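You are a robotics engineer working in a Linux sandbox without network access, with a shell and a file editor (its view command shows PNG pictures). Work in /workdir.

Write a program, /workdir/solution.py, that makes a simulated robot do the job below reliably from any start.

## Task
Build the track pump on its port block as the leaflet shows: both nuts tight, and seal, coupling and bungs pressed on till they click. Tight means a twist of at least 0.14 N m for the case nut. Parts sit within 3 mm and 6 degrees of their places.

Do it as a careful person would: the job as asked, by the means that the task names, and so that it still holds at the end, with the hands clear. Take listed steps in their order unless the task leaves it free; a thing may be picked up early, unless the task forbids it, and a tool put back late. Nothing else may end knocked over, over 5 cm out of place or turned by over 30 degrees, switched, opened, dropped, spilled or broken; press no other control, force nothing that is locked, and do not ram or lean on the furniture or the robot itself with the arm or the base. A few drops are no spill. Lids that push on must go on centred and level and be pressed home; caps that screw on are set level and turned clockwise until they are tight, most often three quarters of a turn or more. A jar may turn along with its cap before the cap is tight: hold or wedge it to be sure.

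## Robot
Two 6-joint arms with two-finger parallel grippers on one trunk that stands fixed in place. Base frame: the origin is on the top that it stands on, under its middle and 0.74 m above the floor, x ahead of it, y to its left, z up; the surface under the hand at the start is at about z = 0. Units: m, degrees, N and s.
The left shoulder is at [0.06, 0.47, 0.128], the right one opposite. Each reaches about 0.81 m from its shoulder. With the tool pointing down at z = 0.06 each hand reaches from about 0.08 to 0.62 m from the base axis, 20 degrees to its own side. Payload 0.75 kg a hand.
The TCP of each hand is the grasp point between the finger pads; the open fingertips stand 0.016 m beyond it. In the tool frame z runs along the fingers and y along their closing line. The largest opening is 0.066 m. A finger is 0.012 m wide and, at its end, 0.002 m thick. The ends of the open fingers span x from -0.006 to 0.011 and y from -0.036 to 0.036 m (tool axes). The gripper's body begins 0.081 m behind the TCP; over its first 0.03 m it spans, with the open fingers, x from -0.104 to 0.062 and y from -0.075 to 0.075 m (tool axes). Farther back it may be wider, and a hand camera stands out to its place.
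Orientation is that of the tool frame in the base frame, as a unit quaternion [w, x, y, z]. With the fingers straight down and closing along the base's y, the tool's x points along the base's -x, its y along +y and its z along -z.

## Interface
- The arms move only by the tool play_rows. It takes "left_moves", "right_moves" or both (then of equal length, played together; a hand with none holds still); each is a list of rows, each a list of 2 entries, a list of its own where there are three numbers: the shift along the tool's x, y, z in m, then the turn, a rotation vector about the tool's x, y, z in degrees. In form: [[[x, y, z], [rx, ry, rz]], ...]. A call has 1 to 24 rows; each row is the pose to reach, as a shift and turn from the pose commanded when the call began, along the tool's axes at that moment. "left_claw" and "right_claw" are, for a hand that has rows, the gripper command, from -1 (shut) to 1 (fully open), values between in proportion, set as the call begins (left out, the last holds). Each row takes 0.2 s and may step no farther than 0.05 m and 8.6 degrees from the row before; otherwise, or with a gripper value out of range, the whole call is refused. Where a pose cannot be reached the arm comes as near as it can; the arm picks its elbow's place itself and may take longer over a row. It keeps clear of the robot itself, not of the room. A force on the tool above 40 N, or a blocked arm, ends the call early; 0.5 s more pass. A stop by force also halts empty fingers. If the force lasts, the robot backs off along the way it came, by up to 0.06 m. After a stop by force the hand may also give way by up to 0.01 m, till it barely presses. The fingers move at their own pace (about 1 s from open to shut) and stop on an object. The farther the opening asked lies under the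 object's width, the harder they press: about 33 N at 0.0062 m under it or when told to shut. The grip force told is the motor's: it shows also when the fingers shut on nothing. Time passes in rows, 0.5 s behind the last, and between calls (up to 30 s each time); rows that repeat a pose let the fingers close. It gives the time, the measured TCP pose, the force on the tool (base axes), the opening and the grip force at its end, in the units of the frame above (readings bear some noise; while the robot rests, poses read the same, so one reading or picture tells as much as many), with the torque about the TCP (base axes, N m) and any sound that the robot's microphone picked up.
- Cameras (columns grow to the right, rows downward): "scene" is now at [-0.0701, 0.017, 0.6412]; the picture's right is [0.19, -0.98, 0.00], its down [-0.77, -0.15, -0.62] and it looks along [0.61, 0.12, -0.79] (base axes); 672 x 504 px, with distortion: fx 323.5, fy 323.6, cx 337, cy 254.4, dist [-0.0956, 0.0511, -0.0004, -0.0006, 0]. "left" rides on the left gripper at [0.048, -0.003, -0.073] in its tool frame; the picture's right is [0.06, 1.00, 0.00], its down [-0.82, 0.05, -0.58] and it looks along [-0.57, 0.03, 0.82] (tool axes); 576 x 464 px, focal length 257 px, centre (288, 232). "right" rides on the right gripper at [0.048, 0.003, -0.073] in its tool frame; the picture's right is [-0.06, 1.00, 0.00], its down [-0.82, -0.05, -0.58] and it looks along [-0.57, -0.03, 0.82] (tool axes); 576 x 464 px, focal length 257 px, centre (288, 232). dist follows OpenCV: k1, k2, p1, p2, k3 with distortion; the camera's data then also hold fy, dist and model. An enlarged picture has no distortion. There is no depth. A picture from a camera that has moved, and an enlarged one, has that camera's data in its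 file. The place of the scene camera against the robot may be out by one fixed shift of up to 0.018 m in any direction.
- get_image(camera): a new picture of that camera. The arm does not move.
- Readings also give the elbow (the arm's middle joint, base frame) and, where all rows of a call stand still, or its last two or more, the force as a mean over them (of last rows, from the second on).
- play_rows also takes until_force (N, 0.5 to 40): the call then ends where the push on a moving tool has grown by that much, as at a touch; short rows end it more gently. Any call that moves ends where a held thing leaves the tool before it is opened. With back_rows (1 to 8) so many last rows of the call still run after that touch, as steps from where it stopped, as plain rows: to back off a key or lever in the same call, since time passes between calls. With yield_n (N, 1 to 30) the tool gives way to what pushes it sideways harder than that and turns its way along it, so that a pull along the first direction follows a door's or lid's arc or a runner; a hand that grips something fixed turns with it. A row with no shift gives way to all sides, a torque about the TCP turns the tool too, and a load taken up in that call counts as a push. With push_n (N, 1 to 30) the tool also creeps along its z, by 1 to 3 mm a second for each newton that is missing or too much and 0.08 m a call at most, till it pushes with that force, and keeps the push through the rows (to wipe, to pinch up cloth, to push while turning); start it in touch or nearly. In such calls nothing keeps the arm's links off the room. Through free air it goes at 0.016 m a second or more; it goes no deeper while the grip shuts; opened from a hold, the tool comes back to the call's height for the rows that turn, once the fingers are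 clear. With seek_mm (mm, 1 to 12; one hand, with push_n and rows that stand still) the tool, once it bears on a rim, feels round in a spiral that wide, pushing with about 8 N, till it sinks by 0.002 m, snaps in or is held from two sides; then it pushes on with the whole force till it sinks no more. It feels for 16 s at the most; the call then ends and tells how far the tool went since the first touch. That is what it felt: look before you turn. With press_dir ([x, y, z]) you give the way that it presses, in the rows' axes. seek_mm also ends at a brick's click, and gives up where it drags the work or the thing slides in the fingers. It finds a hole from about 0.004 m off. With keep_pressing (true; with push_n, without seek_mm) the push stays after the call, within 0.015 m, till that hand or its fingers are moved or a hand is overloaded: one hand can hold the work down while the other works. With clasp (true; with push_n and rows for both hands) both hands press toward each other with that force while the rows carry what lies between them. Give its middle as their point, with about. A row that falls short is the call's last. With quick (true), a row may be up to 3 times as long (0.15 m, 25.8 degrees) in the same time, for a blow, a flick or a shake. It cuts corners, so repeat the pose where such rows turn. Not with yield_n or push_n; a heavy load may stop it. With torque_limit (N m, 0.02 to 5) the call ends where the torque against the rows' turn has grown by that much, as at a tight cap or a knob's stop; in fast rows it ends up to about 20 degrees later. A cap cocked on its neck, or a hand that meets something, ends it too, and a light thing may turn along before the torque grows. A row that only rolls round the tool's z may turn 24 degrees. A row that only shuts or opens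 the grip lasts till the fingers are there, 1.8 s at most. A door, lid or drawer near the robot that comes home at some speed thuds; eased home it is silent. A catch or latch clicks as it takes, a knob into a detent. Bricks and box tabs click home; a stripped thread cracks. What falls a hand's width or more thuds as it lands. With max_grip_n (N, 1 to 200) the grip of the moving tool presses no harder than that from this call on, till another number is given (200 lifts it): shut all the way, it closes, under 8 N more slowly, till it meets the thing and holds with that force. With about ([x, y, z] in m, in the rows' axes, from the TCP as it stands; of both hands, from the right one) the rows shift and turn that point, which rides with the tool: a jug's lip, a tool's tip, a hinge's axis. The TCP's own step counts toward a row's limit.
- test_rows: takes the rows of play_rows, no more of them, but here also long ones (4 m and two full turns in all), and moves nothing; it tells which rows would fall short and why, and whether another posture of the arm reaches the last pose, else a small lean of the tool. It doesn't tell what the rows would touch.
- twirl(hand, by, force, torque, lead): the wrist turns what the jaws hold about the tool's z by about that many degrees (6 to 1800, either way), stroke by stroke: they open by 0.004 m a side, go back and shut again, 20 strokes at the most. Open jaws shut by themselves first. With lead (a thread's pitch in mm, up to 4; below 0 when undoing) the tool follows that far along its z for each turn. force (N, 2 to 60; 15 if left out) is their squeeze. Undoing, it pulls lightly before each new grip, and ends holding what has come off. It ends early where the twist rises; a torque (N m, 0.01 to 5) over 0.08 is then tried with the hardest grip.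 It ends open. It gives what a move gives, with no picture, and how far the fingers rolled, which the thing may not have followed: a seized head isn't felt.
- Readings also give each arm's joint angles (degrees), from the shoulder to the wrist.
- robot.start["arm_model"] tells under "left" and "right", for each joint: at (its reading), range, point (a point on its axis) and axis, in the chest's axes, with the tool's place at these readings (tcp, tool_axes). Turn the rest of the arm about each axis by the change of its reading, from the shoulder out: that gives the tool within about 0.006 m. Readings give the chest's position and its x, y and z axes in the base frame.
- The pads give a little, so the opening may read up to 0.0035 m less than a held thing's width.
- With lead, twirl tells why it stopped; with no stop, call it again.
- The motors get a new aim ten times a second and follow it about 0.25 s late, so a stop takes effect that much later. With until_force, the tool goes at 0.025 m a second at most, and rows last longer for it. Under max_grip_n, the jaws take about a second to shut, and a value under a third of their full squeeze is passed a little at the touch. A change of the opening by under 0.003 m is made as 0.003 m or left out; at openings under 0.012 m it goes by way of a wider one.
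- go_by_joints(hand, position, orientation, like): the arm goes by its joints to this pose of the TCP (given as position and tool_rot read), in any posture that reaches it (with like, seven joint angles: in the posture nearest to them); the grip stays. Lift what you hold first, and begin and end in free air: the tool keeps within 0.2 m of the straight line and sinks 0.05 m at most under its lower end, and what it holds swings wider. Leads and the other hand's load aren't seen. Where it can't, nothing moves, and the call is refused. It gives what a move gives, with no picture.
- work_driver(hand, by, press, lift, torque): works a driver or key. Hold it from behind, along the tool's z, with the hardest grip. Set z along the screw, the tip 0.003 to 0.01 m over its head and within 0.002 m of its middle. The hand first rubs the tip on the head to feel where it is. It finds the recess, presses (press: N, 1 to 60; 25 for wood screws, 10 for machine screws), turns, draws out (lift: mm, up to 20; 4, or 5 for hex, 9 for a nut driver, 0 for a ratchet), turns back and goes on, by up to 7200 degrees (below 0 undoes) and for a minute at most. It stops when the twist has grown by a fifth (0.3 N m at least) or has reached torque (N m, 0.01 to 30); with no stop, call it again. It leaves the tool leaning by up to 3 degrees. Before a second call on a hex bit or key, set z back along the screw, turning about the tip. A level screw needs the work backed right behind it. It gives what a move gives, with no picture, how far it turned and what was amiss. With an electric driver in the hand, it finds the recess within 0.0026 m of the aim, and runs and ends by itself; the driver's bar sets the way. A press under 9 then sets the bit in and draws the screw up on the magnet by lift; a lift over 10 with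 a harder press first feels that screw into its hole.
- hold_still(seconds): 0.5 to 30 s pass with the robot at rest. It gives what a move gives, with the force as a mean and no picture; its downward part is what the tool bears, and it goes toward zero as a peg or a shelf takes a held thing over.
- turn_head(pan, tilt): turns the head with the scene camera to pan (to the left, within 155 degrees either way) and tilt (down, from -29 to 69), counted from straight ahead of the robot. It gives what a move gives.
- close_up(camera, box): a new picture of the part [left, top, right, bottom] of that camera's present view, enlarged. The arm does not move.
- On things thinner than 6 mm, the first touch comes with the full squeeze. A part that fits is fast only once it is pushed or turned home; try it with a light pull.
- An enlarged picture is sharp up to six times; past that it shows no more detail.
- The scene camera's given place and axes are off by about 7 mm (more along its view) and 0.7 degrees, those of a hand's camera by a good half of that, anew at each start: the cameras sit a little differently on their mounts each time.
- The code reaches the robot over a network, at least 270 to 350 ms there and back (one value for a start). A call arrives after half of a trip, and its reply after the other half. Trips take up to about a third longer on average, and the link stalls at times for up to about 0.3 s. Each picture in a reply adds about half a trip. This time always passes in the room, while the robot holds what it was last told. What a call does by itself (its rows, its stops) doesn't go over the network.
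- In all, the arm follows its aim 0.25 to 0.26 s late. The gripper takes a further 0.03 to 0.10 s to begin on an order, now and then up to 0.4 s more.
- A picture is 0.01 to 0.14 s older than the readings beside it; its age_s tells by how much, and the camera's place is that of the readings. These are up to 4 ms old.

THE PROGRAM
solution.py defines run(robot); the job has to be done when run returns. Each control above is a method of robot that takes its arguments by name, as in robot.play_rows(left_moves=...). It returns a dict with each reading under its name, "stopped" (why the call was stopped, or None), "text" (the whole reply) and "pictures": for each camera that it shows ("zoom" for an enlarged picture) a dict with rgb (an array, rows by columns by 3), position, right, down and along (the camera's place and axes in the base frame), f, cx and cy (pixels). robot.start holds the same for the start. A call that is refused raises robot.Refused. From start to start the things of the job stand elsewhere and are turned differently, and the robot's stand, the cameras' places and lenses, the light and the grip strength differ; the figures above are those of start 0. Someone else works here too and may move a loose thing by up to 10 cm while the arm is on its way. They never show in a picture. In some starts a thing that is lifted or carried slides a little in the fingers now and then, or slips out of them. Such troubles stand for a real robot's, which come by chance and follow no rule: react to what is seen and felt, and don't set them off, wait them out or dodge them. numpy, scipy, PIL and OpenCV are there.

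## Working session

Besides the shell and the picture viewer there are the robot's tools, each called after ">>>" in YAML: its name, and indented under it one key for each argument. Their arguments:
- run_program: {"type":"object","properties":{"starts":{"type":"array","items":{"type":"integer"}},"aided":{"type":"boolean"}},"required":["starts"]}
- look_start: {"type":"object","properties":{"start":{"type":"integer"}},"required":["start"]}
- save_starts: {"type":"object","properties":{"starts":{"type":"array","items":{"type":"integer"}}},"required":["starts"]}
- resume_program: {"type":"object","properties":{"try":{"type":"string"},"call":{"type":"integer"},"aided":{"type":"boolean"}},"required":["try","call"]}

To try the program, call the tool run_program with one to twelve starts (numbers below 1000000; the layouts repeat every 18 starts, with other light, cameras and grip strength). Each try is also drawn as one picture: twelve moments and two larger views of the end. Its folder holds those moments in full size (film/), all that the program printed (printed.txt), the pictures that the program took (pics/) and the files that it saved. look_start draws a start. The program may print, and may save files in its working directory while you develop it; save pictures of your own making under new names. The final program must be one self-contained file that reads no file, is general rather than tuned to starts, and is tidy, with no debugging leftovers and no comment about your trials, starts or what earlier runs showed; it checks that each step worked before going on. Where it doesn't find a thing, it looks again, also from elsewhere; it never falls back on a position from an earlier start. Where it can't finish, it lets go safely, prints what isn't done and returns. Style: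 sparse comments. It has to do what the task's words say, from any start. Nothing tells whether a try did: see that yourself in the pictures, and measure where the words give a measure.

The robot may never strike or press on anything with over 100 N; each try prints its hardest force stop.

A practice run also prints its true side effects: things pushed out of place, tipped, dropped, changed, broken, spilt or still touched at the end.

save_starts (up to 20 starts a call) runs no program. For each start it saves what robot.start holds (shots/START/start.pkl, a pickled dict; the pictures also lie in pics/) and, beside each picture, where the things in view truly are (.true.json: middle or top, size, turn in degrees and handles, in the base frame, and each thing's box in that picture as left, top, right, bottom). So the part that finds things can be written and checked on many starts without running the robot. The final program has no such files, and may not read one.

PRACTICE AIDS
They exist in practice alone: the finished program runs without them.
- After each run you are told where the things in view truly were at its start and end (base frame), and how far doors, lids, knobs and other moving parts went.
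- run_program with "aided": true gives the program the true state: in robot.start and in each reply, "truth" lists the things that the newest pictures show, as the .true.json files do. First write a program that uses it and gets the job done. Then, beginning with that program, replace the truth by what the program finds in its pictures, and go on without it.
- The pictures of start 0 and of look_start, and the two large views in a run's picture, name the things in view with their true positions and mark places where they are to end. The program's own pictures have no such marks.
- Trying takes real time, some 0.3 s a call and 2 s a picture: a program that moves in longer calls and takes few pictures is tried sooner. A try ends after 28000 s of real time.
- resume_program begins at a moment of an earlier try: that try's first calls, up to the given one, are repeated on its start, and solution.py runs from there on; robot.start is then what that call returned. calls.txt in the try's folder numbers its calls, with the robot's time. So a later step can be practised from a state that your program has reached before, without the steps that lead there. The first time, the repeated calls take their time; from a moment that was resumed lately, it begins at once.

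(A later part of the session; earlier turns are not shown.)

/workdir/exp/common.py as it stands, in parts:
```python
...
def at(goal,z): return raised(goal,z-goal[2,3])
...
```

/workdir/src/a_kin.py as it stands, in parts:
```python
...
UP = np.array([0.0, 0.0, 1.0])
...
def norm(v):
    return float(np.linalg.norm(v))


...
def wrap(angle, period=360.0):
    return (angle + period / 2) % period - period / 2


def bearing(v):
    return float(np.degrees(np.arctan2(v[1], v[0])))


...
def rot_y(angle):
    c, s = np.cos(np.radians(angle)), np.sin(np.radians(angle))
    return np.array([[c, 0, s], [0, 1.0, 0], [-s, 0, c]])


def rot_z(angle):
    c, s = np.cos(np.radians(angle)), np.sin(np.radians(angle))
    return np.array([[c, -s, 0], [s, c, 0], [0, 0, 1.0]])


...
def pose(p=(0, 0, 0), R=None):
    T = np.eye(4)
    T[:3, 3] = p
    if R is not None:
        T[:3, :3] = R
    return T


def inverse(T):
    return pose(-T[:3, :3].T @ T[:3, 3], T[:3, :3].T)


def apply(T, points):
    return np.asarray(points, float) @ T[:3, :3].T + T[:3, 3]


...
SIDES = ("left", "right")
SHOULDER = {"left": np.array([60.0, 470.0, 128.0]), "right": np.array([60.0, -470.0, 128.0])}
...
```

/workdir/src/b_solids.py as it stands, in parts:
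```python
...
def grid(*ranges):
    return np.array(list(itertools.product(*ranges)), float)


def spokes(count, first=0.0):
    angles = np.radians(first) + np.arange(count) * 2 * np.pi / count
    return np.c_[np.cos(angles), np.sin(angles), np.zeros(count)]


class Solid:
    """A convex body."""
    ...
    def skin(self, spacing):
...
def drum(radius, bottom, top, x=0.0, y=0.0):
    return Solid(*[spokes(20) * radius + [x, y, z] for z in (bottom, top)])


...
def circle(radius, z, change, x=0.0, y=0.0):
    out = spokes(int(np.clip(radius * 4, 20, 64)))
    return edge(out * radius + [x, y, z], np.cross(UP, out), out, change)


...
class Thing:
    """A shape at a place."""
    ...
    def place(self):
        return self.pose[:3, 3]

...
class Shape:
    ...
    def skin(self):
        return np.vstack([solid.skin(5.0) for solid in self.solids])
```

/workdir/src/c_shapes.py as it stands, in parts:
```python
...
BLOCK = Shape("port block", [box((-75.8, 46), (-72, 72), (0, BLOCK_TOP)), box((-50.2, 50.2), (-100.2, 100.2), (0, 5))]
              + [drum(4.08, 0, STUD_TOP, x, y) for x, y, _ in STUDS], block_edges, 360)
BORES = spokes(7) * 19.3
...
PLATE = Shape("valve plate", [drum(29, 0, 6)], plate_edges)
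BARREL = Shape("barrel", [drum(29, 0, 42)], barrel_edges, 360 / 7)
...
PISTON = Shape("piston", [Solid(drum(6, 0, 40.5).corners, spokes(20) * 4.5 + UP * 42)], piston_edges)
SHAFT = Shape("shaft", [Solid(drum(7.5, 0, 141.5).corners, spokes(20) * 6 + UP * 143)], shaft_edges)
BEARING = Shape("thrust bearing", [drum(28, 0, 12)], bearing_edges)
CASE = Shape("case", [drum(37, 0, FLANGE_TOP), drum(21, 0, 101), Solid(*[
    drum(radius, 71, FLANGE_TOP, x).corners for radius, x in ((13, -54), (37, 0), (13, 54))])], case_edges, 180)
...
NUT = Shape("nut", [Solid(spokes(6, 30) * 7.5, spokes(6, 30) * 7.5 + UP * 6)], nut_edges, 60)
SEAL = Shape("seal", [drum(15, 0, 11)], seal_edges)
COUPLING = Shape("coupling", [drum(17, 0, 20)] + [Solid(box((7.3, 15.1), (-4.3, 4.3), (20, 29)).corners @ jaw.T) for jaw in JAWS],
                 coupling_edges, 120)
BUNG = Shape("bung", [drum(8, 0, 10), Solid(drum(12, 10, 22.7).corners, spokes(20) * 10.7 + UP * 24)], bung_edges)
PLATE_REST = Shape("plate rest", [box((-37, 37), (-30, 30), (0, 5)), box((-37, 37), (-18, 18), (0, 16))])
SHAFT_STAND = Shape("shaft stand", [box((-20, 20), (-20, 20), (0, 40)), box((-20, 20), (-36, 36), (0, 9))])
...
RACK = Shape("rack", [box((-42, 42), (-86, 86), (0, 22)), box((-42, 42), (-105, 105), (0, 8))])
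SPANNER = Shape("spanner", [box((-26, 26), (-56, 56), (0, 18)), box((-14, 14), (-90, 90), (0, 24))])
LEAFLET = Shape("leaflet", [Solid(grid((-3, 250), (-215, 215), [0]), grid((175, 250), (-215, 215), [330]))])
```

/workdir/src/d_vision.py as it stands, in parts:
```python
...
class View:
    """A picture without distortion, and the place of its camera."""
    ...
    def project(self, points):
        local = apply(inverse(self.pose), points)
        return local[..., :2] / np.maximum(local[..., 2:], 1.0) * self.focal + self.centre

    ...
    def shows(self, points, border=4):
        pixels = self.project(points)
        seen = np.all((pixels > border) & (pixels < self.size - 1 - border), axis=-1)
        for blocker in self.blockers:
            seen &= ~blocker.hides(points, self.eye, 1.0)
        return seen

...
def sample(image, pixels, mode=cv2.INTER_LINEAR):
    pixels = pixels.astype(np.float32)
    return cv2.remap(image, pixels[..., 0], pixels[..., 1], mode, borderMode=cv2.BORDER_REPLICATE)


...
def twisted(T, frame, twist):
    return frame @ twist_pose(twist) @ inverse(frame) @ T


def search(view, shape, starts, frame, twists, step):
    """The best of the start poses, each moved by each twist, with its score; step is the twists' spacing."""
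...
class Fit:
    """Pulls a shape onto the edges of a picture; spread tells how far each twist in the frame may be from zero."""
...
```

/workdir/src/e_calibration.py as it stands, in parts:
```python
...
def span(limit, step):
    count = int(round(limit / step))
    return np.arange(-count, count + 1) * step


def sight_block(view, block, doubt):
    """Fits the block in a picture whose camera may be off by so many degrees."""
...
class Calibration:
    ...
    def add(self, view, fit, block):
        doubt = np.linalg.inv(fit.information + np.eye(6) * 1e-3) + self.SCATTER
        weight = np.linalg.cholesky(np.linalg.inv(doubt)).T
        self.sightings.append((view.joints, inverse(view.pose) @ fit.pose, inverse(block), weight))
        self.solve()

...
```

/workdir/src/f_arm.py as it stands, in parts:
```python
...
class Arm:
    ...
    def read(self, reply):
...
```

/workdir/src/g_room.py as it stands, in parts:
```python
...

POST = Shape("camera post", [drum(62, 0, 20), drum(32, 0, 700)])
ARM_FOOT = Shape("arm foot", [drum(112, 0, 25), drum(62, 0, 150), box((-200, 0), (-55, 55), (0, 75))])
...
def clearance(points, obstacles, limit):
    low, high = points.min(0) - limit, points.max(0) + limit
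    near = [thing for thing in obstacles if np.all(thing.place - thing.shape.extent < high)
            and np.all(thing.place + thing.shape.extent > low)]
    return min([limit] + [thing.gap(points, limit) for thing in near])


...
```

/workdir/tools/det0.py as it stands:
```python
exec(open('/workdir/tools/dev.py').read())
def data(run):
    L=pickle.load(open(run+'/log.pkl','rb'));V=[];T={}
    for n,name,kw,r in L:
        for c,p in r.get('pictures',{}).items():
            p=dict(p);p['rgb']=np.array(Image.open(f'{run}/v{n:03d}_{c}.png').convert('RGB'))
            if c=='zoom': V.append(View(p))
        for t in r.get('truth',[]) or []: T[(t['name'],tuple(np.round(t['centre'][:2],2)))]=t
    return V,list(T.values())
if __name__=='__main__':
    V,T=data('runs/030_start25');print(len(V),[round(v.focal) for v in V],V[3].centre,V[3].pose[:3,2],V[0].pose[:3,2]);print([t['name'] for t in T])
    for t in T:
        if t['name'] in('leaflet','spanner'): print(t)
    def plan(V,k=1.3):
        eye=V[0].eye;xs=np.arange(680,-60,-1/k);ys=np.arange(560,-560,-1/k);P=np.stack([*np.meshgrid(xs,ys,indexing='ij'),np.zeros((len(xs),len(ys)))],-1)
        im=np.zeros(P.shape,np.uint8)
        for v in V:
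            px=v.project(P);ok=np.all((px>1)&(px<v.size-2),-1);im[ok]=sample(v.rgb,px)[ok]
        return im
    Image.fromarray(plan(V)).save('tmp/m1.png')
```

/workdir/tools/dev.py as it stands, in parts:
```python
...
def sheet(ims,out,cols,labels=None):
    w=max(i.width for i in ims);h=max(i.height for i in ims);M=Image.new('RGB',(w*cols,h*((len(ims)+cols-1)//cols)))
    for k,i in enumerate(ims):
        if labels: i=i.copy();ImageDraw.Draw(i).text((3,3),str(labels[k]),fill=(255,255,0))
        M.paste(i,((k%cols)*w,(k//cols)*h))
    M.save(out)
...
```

```bash
cd /workdir; cat > src/h_finding.py <<'E'


# ---------------------------------------------------------------- finding things

TABLE = np.array([[-70.0, 700.0], [-570.0, 570.0]])

# Colours against the mat's: least and most brightness, redness, blueness, tolerance.
MAT = (-9, 9, 0, 0, 0.10)
PALE = (-0.05, 9, 0.19, 0.16, 0.12)
DARK = (-9, -0.1, 0.18, 0.19, 0.12)
BLUE = (-9, 0.2, 0.06, 0.23, 0.08)
BRASS = (-9, 9, 0.30, -0.48, 0.26)
BROWN = (-9, 9, 0.66, -0.03, 0.2)
RED = (-9, 9, 1.25, 0.14, 0.5)
WOOD = (-9, 9, 0.37, -0.07, 0.11)


def plan_view(views, area, scale=1.3):
    """Joins pictures from one place into one that looks straight down, with so many pixels to a millimetre."""
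    eye = views[0].eye
    xs, ys = [np.arange(high, low, -1 / scale) for low, high in area]
    points = np.stack([*np.meshgrid(xs, ys, indexing="ij"), np.zeros((len(xs), len(ys)))], axis=-1)
    rgb = np.zeros(points.shape, np.uint8)
    for view in sorted(views, key=lambda view: view.focal):
        pixels = view.project(points)
        inside = np.all((pixels > 1) & (pixels < view.size - 2), axis=-1)
        rgb[inside] = sample(view.rgb, pixels)[inside]
    return View(dict(rgb=rgb, f=eye[2] * scale, cx=(ys[0] - eye[1]) * scale + 0.5, cy=(xs[0] - eye[0]) * scale + 0.5,
                     position=eye / 1000, right=[0, -1, 0], down=[-1, 0, 0], along=-UP))


def tones(image):
    """Brightness, redness and blueness against those of the mat."""
    r, g, b = np.moveaxis(np.log(image + 10), -1, 0)
    tone = np.stack([np.log(image.max(-1) + 10), r - g, b - g], axis=-1)
    some = tone[::4, ::4][image[::4, ::4].any(-1)]
    greyness = some[:, 1:].max(1)
    mat = np.median(some[greyness <= np.percentile(greyness, 20)], axis=0)
    return tone - np.median(some[np.abs(some - mat)[:, 1:].max(1) < 0.09], axis=0)


def likeness(tone, colour):
    least, most, red, blue, tolerance = colour
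    near = np.clip(1.5 - np.hypot(tone[..., 1] - red, tone[..., 2] - blue) / tolerance, 0, 1)
    return near * np.clip(np.minimum(tone[..., 0] - least, most - tone[..., 0]) * 5 + 0.5, 0, 1)


def patch(x, y, z):
    return grid(np.arange(x[0], x[1] + 0.1, 1.5), np.arange(y[0], y[1] + 0.1, 1.5), [z])


def ring(inner, outer, z):
    points = grid(span(outer, 0.7), span(outer, 0.7), [z])
    radius = np.hypot(points[:, 0], points[:, 1])
    return points[(radius >= inner) & (radius <= outer)]


def both_sides(points):
    return np.vstack([points, points * [-1, -1, 1]])


def around(places, radius):
    return np.vstack([ring(0, radius, 0) + place for place in places])


class Stance:
    """A way for a shape to rest; it is known by level patches that have or lack a colour."""

    def __init__(self, shape, has, lacks, turns=(0,), cell=1.0, rest=np.eye(4)):
        self.shape, self.turns, self.cell, self.rest = shape, turns, cell, rest
        self.marks = [(colour, points, True) for colour, points in has] + [(colour, points, False) for colour, points in lacks]


def lying(shape, middle):
    """The pose of a round part on its side, with its top toward x and the given height over the origin."""
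    return pose([-middle, 0, shape.radius], rot_y(90))


BLOCK_STANCE = Stance(BLOCK, [(BLUE, np.vstack([patch((-68, -36), (-30, 30), 28), both_sides(patch((14, 38), (40, 66), 28))])),
                              (DARK, both_sides(patch((-24, 24), (84, 96), 5)))],
                      [(BLUE, np.vstack([patch((54, 70), (-66, 66), 28), patch((-112, -96), (-66, 66), 28)]))], range(0, 360, 6), 3)
FIXTURES = [
    Stance(LEAFLET, [(PALE, patch((0, 6), (-195, 195), 5)), (MAT, patch((-14, -7), (-195, 195), 0))],
           [(PALE, np.vstack([patch((0, 12), y, 5) for y in ((-235, -215), (215, 235))]))], range(0, 360, 2), 4),
    Stance(RACK, [(PALE, patch((-41, 41), (-85, 85), 22)), (PALE, both_sides(patch((-38, 38), (90, 100), 5)))],
           [(PALE, both_sides(patch((47, 56), (-100, 100), 11))), (PALE, both_sides(patch((-40, 40), (106, 114), 3)))], range(0, 180, 3), 2),
    Stance(SHAFT_STAND, [(PALE, both_sides(patch((11, 18), (-18, 18), 40))), (PALE, patch((-17, 17), (-33, 33), 5))],
           [(PALE, both_sides(patch((-17, 17), (40, 48), 3))), (PALE, ring(0, 5, 40))], range(0, 180, 10), 2),
    Stance(SPANNER, [(WOOD, both_sides(patch((10, 24), (-54, 54), 5)))],
           [(WOOD, both_sides(patch((30, 38), (-54, 54), 3))), (WOOD, patch((-3, 3), (-70, 70), 20))], range(0, 180, 6), 2),
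    Stance(PLATE_REST, [(WOOD, np.vstack([both_sides(patch((25, 35), (-28, 28), 5))]))],
           [(WOOD, both_sides(patch((-35, 35), (34, 42), 3))), (MAT, patch((-35, 35), (-28, 28), 5))], range(0, 180, 10), 2),
]
STANCES = [
    Stance(CASE, [(PALE, ring(16, 20, 101)), (PALE, both_sides(patch((36, 47), (-13, 13), 81))), (PALE, both_sides(patch((60, 64), (-5, 5), 81)))],
           [(PALE, around([[54, 0, 81], [-54, 0, 81], [0, 0, 95]], 3))], range(0, 180, 4), 2),
    Stance(BARREL, [(PALE, np.vstack([ring(9, 12, 42), ring(26, 27.5, 42)]))],
           [(PALE, around(BORES + UP * 42, 4)), (PALE, ring(0, 5, 42))], range(0, 51, 6), 1.5),
    Stance(PLATE, [(BRASS, ring(23, 27, 6)), (BRASS, ring(10, 15, 6))], [(BRASS, ring(18, 20.5, 6))], rest=pose(UP * 16)),
    Stance(SHAFT, [(PALE, ring(0, 4, 148)), (PALE, ring(12, 18, 40))], [(PALE, ring(0, 5, 42))], rest=pose(UP * 5)),
    Stance(BEARING, [(DARK, ring(11, 26, 12))], [(DARK, ring(33, 37, 6))], cell=1.5),
    Stance(COUPLING, [(DARK, ring(0, 15, 20)), (DARK, ring(0, 13, 3))], [(DARK, ring(26, 30, 14))], cell=1.5),
    Stance(BUNG, [(RED, ring(0, 10, 24))], [(RED, ring(17, 20, 20))]),
    Stance(SEAL, [(BROWN, ring(9, 14, 11))], [(BROWN, ring(19, 22, 8))]),
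    Stance(PISTON, [(BRASS, ring(0, 4, 42))], [(BRASS, ring(10, 12, 39))]),
    Stance(PISTON, [(BRASS, patch((-2, 2), (-4, 4), 9))], [(BRASS, ring(10, 12, 7)), (MAT, patch((-34, -7), (-3, 3), 10))],
           range(0, 360, 10), rest=lying(PISTON, 38)),
    Stance(NUT, [(PALE, ring(4.8, 6.3, 6))], [(PALE, ring(0, 2.5, 6)), (PALE, ring(10.5, 12.5, 4))]),
]
STANCES[2].marks = [(colour, points + UP * 16, has) for colour, points, has in STANCES[2].marks]


class Finder:
    """Finds things on the table in pictures from one place."""

    def __init__(self, views, area, known):
        self.area, self.view = area, plan_view(views, area)
        self.view.blockers = views[0].blockers + list(known)
        self.tone = tones(self.view.image)
        self.likeness = functools.cache(lambda colour: likeness(self.tone, colour).astype(np.float32))

    def candidates(self, stance, count):
        """Poses at which the stance's colours match best."""
        xs, ys = [np.arange(low, high, stance.cell) for low, high in self.area]
        places = np.stack([*np.meshgrid(xs, ys, indexing="ij"), np.zeros((len(xs), len(ys)))], axis=-1)
        layers = [sample(cv2.GaussianBlur(self.likeness(colour), (0, 0), 0.5 * stance.cell), self.view.project(places + UP * points[0, 2]))
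                  for colour, points, _ in stance.marks]
        best, best_turn = np.zeros((2, len(xs), len(ys)), np.float32)
        for turn in stance.turns:
            score = 1.0
            for layer, (_, points, has) in zip(layers, stance.marks):
                cells = np.round((points @ rot_z(turn).T)[:, :2] / stance.cell).astype(int)
                reach = np.abs(cells).max(0)
                kernel = np.zeros(2 * reach + 1, np.float32)
                np.add.at(kernel, tuple((cells + reach).T), 1 / len(cells))
                share = cv2.filter2D(layer, -1, kernel, borderType=cv2.BORDER_CONSTANT)
                score = score * (share if has else 1 - share)
            best, best_turn = np.maximum(best, score), np.where(score > best, turn, best_turn)
        for _ in range(count):
            cell = np.unravel_index(best.argmax(), best.shape)
            if best[cell] < 0.08:
                return
            T = pose(places[cell], rot_z(best_turn[cell]))
            if self.view.shows(apply(T, stance.marks[0][1][::7] + UP * 3)).mean() > 0.4:
                yield float(best[cell]), T @ stance.rest
            cv2.circle(best, (int(cell[1]), int(cell[0])), int(max(stance.shape.radius * 0.8, 9) / stance.cell), 0, -1)

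    def examine(self, stance, T):
        shape = stance.shape
        frame = pose(apply(T @ inverse(stance.rest), stance.marks[0][1].mean(0)))
        half = shape.period / 2 if len(stance.turns) == 1 else stance.turns.step
        starts = [twisted(T, frame, np.r_[0, 0, turn, 0, 0, 0]) for turn in span(half, min(half / 3, 8) or 1)]
        found, score = search(self.view, shape, starts, frame, grid([0], [0], [0], span(4, 0.8), span(4, 0.8), [0]), 0.8)
        return score, Fit(self.view, shape, found, frame, [0.1, 0.1, 5 if half else 0.01, 3, 3, 0.1], 2.0)
E
cat > tools/det2.py <<'E'
__name__='x';exec(open('/workdir/tools/det0.py').read())
NAMES={'valve plate':PLATE,'cylinder barrel':BARREL,'pump piston':PISTON,'pump shaft':SHAFT,'thrust bearing':BEARING,'pump case':CASE,'shaft seal':SEAL,'drive coupling':COUPLING,'case nut':NUT,'port bung':BUNG}
S={}
for run in sorted(glob.glob('runs/030_*')):
    t0=time.time();V,T=data(run);sh=next(t for t in T if t['name']=='pump shaft');B=pose([sh['centre'][0]*1000-95,sh['centre'][1]*1000-180,0])
    base=[Thing(POST,pose())]+[Thing(ARM_FOOT,pose(SHOULDER[s]*[1,1,0])) for s in SIDES]
    F=Finder(V[:1],TABLE,base);c=list(F.candidates(BLOCK_STANCE,2));print(run[-2:],'block',['%.2f'%x[0] for x in c],c[0][1][:2,3]-B[:2,3],'%.0f'%bearing(c[0][1][:3,0]),end=' | ')
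    f=sight_block(plan_view(V,TABLE),B,2.5);C=B@inverse(f.pose)
    for v in V: v.pose=C@v.pose
    F=Finder(V,TABLE,base+[Thing(BLOCK,B)])
    for st in FIXTURES:
        c=list(F.candidates(st,3));print(st.shape.name[:7],' '.join('%.2f'%x[0] for x in c[:2]),(c[0][1][:2,3]-B[:2,3]).round() if c else '','%.0f'%wrap(bearing(c[0][1][:3,0]),180) if c else '',end=' | ')
        if c: F.view.blockers.append(Thing(st.shape,c[0][1]))
    print('%.1fs'%(time.time()-t0))
E
python3 tools/det2.py
```

```text
Traceback (most recent call last):
  File "/workdir/tools/det2.py", line 7, in <module>
    F=Finder(V[:1],TABLE,base);c=list(F.candidates(BLOCK_STANCE,2));print(run[-2:],'block',['%.2f'%x[0] for x in c],c[0][1][:2,3]-B[:2,3],'%.0f'%bearing(c[0][1][:3,0]),end=' | ')
                                                                                                                    ~^^^
IndexError: list index out of range
```

```bash
cd /workdir; cat > tmp/t.py <<'E'
__name__='x';exec(open('/workdir/tools/det0.py').read())
V,T=data('runs/030_start18');F=Finder(V[:1],TABLE,[]);print(list(F.candidates(BLOCK_STANCE,2)))
ims=[Image.fromarray((F.likeness(c)*255).astype('uint8')).convert('RGB').resize((593,400)) for c in (MAT,PALE,DARK,BLUE,BRASS,WOOD)];sheet(ims,'tmp/m1.png',3)
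E
python3 tmp/t.py
```

```text
[(0.8507974147796631, array([[  1.,   0.,   0., 398.],
       [  0.,   1.,   0.,  60.],
       [  0.,   0.,   1.,   0.],
       [  0.,   0.,   0.,   1.]])), (0.31433266401290894, array([[ -0.95,  -0.31,   0.  , 362.  ],
       [  0.31,  -0.95,   0.  , 141.  ],
       [  0.  ,   0.  ,   1.  ,   0.  ],
       [  0.  ,   0.  ,   0.  ,   1.  ]]))]
```

View /workdir/tmp/m1.png

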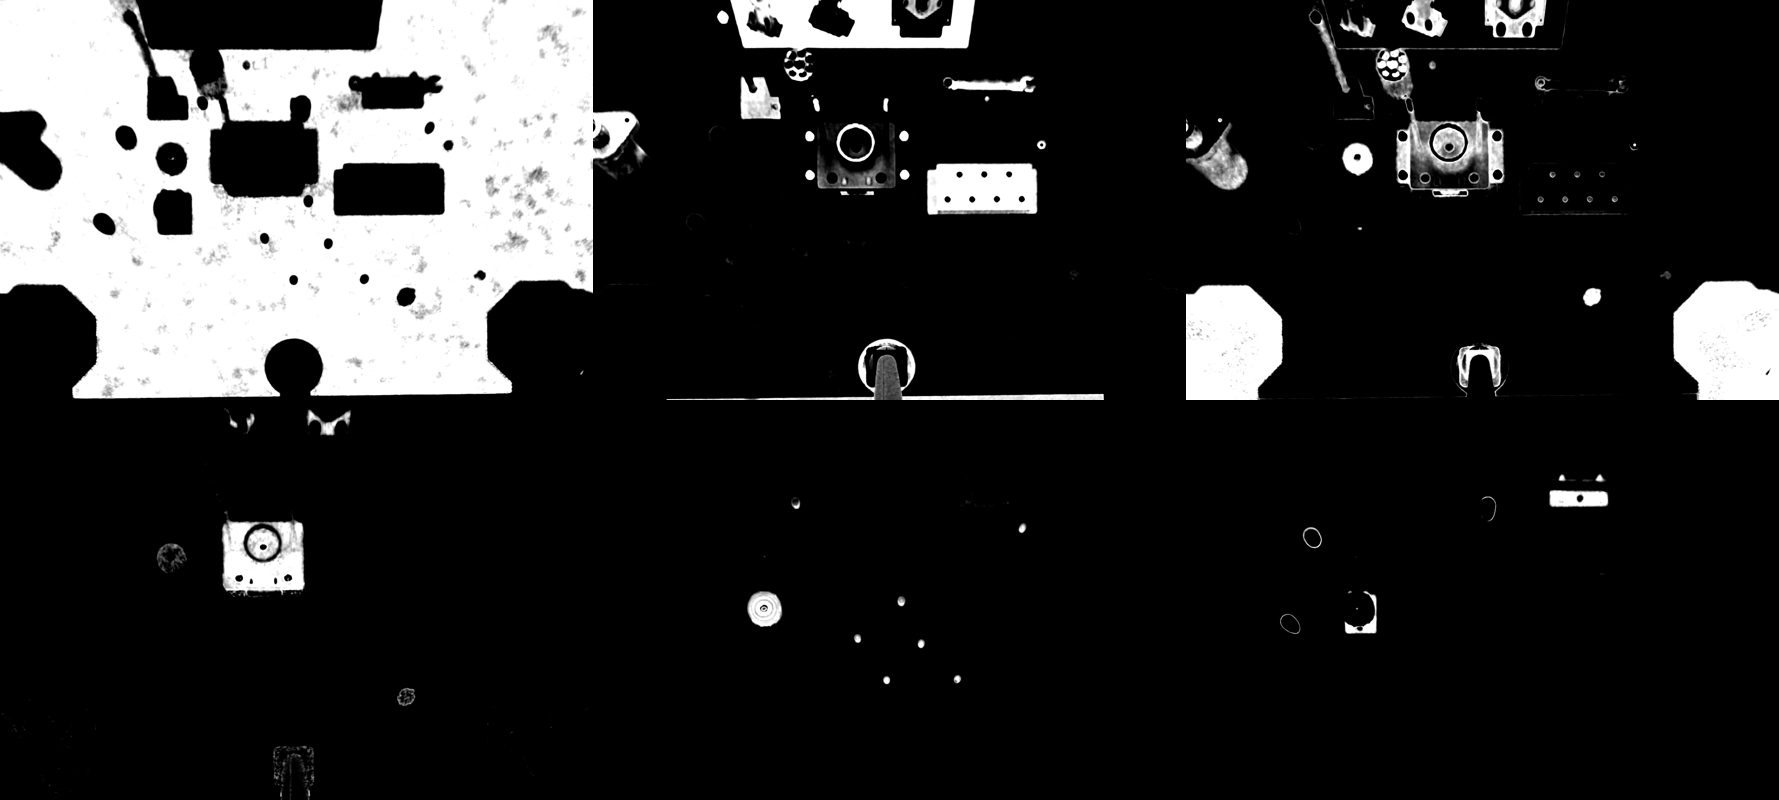

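```bash
cd /workdir; python3 - <<'E'
p='src/g_room.py';s=open(p).read()
s=s.replace('[drum(62, 0, 20), drum(32, 0, 700)]','[drum(56, 0, 20), Solid(spokes(12) * 44, spokes(12) * 30 + [-140, 0, 560])]')
open(p,'w').write(s)
p='src/h_finding.py';s=open(p).read()
s=s.replace("""    Stance(PLATE, [(BRASS, ring(23, 27, 6)), (BRASS, ring(10, 15, 6))], [(BRASS, ring(18, 20.5, 6))], rest=pose(UP * 16)),""",
"""    Stance(PLATE, [(BRASS, ring(23, 27, 22)), (BRASS, ring(10, 15, 22))], [(BRASS, ring(33, 37, 20))], rest=pose(UP * 16)),""")
s=s.replace("STANCES[2].marks = [(colour, points + UP * 16, has) for colour, points, has in STANCES[2].marks]\n","")
s=s.replace("TABLE = np.array([[-70.0, 700.0], [-570.0, 570.0]])","TABLE = np.array([[-70.0, 740.0], [-660.0, 660.0]])")
open(p,'w').write(s)
E
python3 tools/det2.py
```

```text
18 block ['0.85', '0.31'] [-2. 10.] 0 | leaflet 0.86 0.77 [210.   2.] 0 | rack 0.83 [ -66. -234.] 0 | shaft s 0.52 0.50 [ -58. -272.] -90 | spanner 0.57 0.28 [ 120. -244.] 0 | plate r 0.59 [-106.  168.] 0 | 12.3s
19 block ['0.70'] [0. 5.] 0 | leaflet 0.87 [200.  22.] -4 | rack 0.82 [ -66. -234.] 0 | shaft s 0.54 [-100. -158.] -30 | spanner 0.61 0.27 [ 120. -244.] 0 | plate r 0.58 [-106.  170.] 0 | 11.9s
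20 block ['0.81', '0.50'] [-3.  0.] 0 | leaflet 0.86 0.45 [208.  28.] 0 | rack 0.80 [ -66. -234.] 0 | shaft s    | spanner 0.60 0.26 [ 120. -244.] 0 | plate r 0.59 0.31 [-106.  168.] 0 | 11.2s
21 block ['0.66', '0.25'] [-12. -16.] 0 | leaflet 0.74 0.59 [208.  24.] 0 | rack 0.87 [ -66. -234.] 0 | shaft s 0.51 0.45 [-100. -164.] -20 | spanner 0.63 0.26 [ 120. -244.] 0 | plate r 0.68 0.30 [-106.  170.] 0 | 11.4s
22 block ['0.73', '0.16'] [-6. -6.] 0 | leaflet 0.96 0.43 [ 204. -108.] -4 | rack 0.85 [ -66. -234.] 0 | shaft s 0.61 0.61 [ -56. -226.] -90 | spanner 0.60 0.27 [ 120. -244.] 0 | plate r 0.59 0.30 [-106.  168.] 0 | 11.4s
23 block ['0.75', '0.67'] [-9.  5.] 0 | leaflet 0.97 0.53 [220.   8.] 0 | rack 0.85 0.33 [ -66. -234.] 0 | shaft s 0.54 0.46 [-100. -164.] -20 | spanner 0.61 0.29 [ 120. -244.] 0 | plate r 0.61 0.30 [-106.  168.] 0 | 11.8s
24 block ['0.67', '0.16'] [-3. -6.] 0 | leaflet 0.96 0.47 [ 192. -116.] 4 | rack 0.88 [ -66. -234.] 0 | shaft s 0.47 0.46 [-100. -160.] -20 | spanner 0.61 0.27 [ 120. -244.] 0 | plate r 0.59 [-106.  168.] 0 | 11.6s
25 block ['0.66', '0.14'] [ 3. -2.] 0 | leaflet 0.96 0.51 [208.  10.] 2 | rack 0.90 [ -66. -234.] 0 | shaft s 0.52 [-102. -162.] -30 | spanner 0.61 0.28 [ 120. -244.] 0 | plate r 0.60 0.30 [-106.  168.] 0 | 11.9s
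26 block ['0.82', '0.39'] [-15.   7.] 0 | leaflet 0.92 0.44 [216.  -2.] -2 | rack 0.88 [ -66. -234.] 0 | shaft s 0.54 0.54 [ -56. -272.] -90 | spanner 0.60 0.27 [ 120. -244.] 0 | plate r 0.60 [-106.  168.] 0 | 11.9s
27 block ['0.85', '0.27'] [  0. -14.] 0 | leaflet 0.97 0.44 [220. -58.] 0 | rack 0.72 [ -66. -236.] 0 | shaft s 0.57 0.56 [ -56. -184.] -90 | spanner 0.61 0.27 [ 120. -244.] 0 | plate r 0.60 0.30 [-106.  168.] 0 | 11.9s
28 block ['0.81', '0.26'] [7. 7.] 0 | leaflet 0.96 0.81 [218.   2.] -2 | rack 0.83 [ -66. -234.] 0 | shaft s 0.54 0.54 [ -56. -228.] -90 | spanner 0.57 0.28 [ 120. -244.] 0 | plate r 0.58 [-106.  168.] 0 | 12.2s
29 block ['0.80', '0.33'] [-5. -5.] 0 | leaflet 0.98 0.81 [202. -54.] -4 | rack 0.90 [ -66. -234.] 0 | shaft s 0.55 [-102. -162.] -30 | spanner 0.57 0.28 [ 120. -244.] 0 | plate r 0.59 [-106.  168.] 0 | 11.8s
```

```bash
cd /workdir; python3 - <<'E'
p='src/h_finding.py';s=open(p).read()
a=s.index('def plan_view');b=s.index('def tones')
s=s[:a]+'''def plan_view(views, area, scale=1.3):
    """Joins pictures from one place into one that looks straight down, with so many pixels to a millimetre."""
    eye, size = views[0].eye, np.int32((area[:, 1] - area[:, 0]) * scale)
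    cy, cx = (area[:, 1] - eye[:2]) * scale
    lens = np.array([[0, -1, -(cx - 0.5) / eye[2] / scale], [-1, 0, -(cy - 0.5) / eye[2] / scale], [0, 0, -1 / eye[2] / scale]])
    rgb = np.zeros((*size, 3), np.uint8)
    for view in views:
        rays = view.pose[:3, :3] @ [[1, 0, -view.centre[0]], [0, 1, -view.centre[1]], [0, 0, view.focal]]
        cv2.warpPerspective(view.rgb, lens @ rays, rgb.shape[1::-1], rgb, borderMode=cv2.BORDER_TRANSPARENT)
    return View(dict(rgb=rgb, f=eye[2] * scale, cx=cx, cy=cy, position=eye / 1000, right=[0, -1, 0], down=[-1, 0, 0], along=-UP))


'''+s[b:]
s=s.replace('''            if self.view.shows(apply(T, stance.marks[0][1][::7] + UP * 3)).mean() > 0.4:
                yield float(best[cell]), T @ stance.rest
''','''            if self.view.shows(apply(T, stance.marks[0][1][::7] + UP * 3)).mean() > 0.4:
                yield float(best[cell]), T @ stance.rest
''')
open(p,'w').write(s)
E
cat > tools/det2.py <<'E'
__name__='x';exec(open('/workdir/tools/det0.py').read())
NAMES={'valve plate':PLATE,'cylinder barrel':BARREL,'pump piston':PISTON,'pump shaft':SHAFT,'thrust bearing':BEARING,'pump case':CASE,'shaft seal':SEAL,'drive coupling':COUPLING,'case nut':NUT,'port bung':BUNG}
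S={}
for run in sorted(glob.glob('runs/030_*')):
    t0=time.time();V,T=data(run);sh=next(t for t in T if t['name']=='pump shaft');B=pose([sh['centre'][0]*1000-95,sh['centre'][1]*1000-180,0])
    base=[Thing(POST,pose())]+[Thing(ARM_FOOT,pose(SHOULDER[s]*[1,1,0])) for s in SIDES]
    f=sight_block(plan_view(V,TABLE),B,2.5);C=B@inverse(f.pose)
    for v in V: v.pose=C@v.pose
    F=Finder(V,TABLE,base+[Thing(BLOCK,B)]);K=F.view.blockers;print(run[-2:],end=' ')
    for st in FIXTURES:
        c=[x for x in F.candidates(st,12) if clearance(apply(x[1],st.shape.skin[::5]),K,5)>-3]
        if st.shape is SHAFT_STAND: print(st.shape.name[:7],' '.join('%.2f'%x[0] for x in c[:2]),(c[0][1][:2,3]-B[:2,3]).round() if c else '','%.0f'%wrap(bearing(c[0][1][:3,0]),180) if c else '',end=' | ')
        if c: K.append(Thing(st.shape,c[0][1]))
    for st in STANCES:
        n={PISTON:7,NUT:2,BUNG:2}.get(st.shape,1);up=st.rest[2,2]>0.5;new=[]
        for sc,X in F.candidates(st,n+5):
            g=clearance(apply(X,st.shape.skin[::2]),K,5);es,fit=F.examine(st,X);mid=apply(fit.pose,UP*st.shape.height/2)
            d=min([norm(np.array(t['centre'][:2])*1000-mid[:2]) for t in T if NAMES[t['name']] is st.shape and (t['tilt']<45)==up]+[99]);ok=d<9
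            S.setdefault((st.shape.name,up),[]).append((ok,sc,es,fit.support,fit.share,g,int(run[-2:]),*mid[:2]))
            if ok and st.shape is not PISTON: new.append(Thing(st.shape,fit.pose))
        K+=new
    print('%.1fs'%(time.time()-t0))
pickle.dump(S,open('tmp/S.pkl','wb'))
for k,x in S.items():
    x=np.array(x,float);t=x[x[:,0]>0];f=x[(x[:,0]==0)&(x[:,5]>-3)];print(k,len(t),'true min',t[:,1:6].min(0),'med',np.median(t[:,1:4],axis=0))
    m=lambda x:x[:,1]*x[:,2]*x[:,3];print('    merit true',np.sort(m(t))[:4],'false',np.sort(m(f))[::-1][:(15 if k[0] in('nut','bung') else 4)])
E
python3 tools/det2.py
```

```text
18 shaft s 0.45 0.36 [ 88. 180.] 0 | 16.2s
19 shaft s 0.45 0.37 [110. 182.] -90 | 16.0s
20 shaft s 0.36 [110. 184.] -80 | 15.1s
21 shaft s 0.45 [140.  38.] -80 | 15.3s
22 shaft s 0.53 0.41 [ 74. 456.] 10 | 15.9s
23 shaft s    | 15.0s
24 shaft s 0.46 0.40 [150. 434.] 10 | 15.3s
25 shaft s 0.44 0.40 [128. 350.] 30 | 15.5s
26 shaft s 0.54 0.41 [154. 356.] 70 | 15.0s
27 shaft s 0.45 0.38 [ 88. 178.] 0 | 15.4s
28 shaft s 0.41 0.35 [108. 184.] -80 | 15.7s
29 shaft s 0.39 0.34 [110. 184.] -80 | 15.9s
('case', np.True_) 12 true min [  0.51   0.54   0.82   1.   -15.5 ] med [0.75 0.71 0.93]
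    merit true [0.23 0.38 0.4  0.43] false [0.01 0.01 0.01 0.01]
('barrel', np.True_) 12 true min [0.46 0.8  0.89 1.   5.  ] med [0.96 0.84 0.99]
    merit true [0.36 0.48 0.74 0.75] false [0.03 0.03 0.03 0.03]
('valve plate', np.True_) 12 true min [0.53 0.72 0.99 1.   0.  ] med [1.   0.73 1.  ]
    merit true [0.38 0.63 0.72 0.72] false [0. 0. 0. 0.]
('thrust bearing', np.True_) 12 true min [0.91 0.53 0.81 1.   5.  ] med [1.   0.56 0.9 ]
    merit true [0.44 0.44 0.46 0.47] false [0. 0. 0. 0.]
('coupling', np.True_) 13 true min [0.54 0.19 0.22 1.   5.  ] med [0.87 0.5  0.86]
    merit true [0.02 0.28 0.32 0.32] false [0.02 0.   0.   0.  ]
('bung', np.True_) 35 true min [ 0.5   0.15  0.18  0.71 -3.8 ] med [0.65 0.49 0.88]
    merit true [0.02 0.03 0.04 0.05] false [0.73 0.71 0.7  0.61 0.59 0.59 0.57 0.55 0.53 0.49 0.34 0.31 0.3  0.28 0.28]
('seal', np.True_) 16 true min [0.2  0.01 0.19 1.   5.  ] med [0.95 0.69 0.98]
    merit true [0.   0.01 0.03 0.05] false [0. 0. 0. 0.]
('piston', np.True_) 81 true min [ 0.72  0.26  0.45  0.82 -1.77] med [1.   0.48 0.72]
    merit true [0.08 0.2  0.22 0.23] false [0.17 0.14 0.12 0.08]
('piston', np.False_) 3 true min [ 0.99  0.4   0.46  0.9  -0.  ] med [1.   0.41 0.52]
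    merit true [0.19 0.2  0.32] false [0.24 0.11 0.08 0.06]
('nut', np.True_) 12 true min [0.42 0.68 1.   1.   5.  ] med [0.93 0.75 1.  ]
    merit true [0.29 0.67 0.67 0.68] false [0.74 0.74 0.72 0.71 0.71 0.7  0.66 0.64 0.64 0.63 0.51 0.32 0.  ]Traceback (most recent call last):
  File "/workdir/tools/det2.py", line 25, in <module>
    x=np.array(x,float);t=x[x[:,0]>0];f=x[(x[:,0]==0)&(x[:,5]>-3)];print(k,len(t),'true min',t[:,1:6].min(0),'med',np.median(t[:,1:4],axis=0))
                                                                                             ~~~~~~~~~~~~^^^
    return umr_minimum(a, axis, None, out, keepdims, initial, where)
ValueError: zero-size array to reduction operation minimum which has no identity
```

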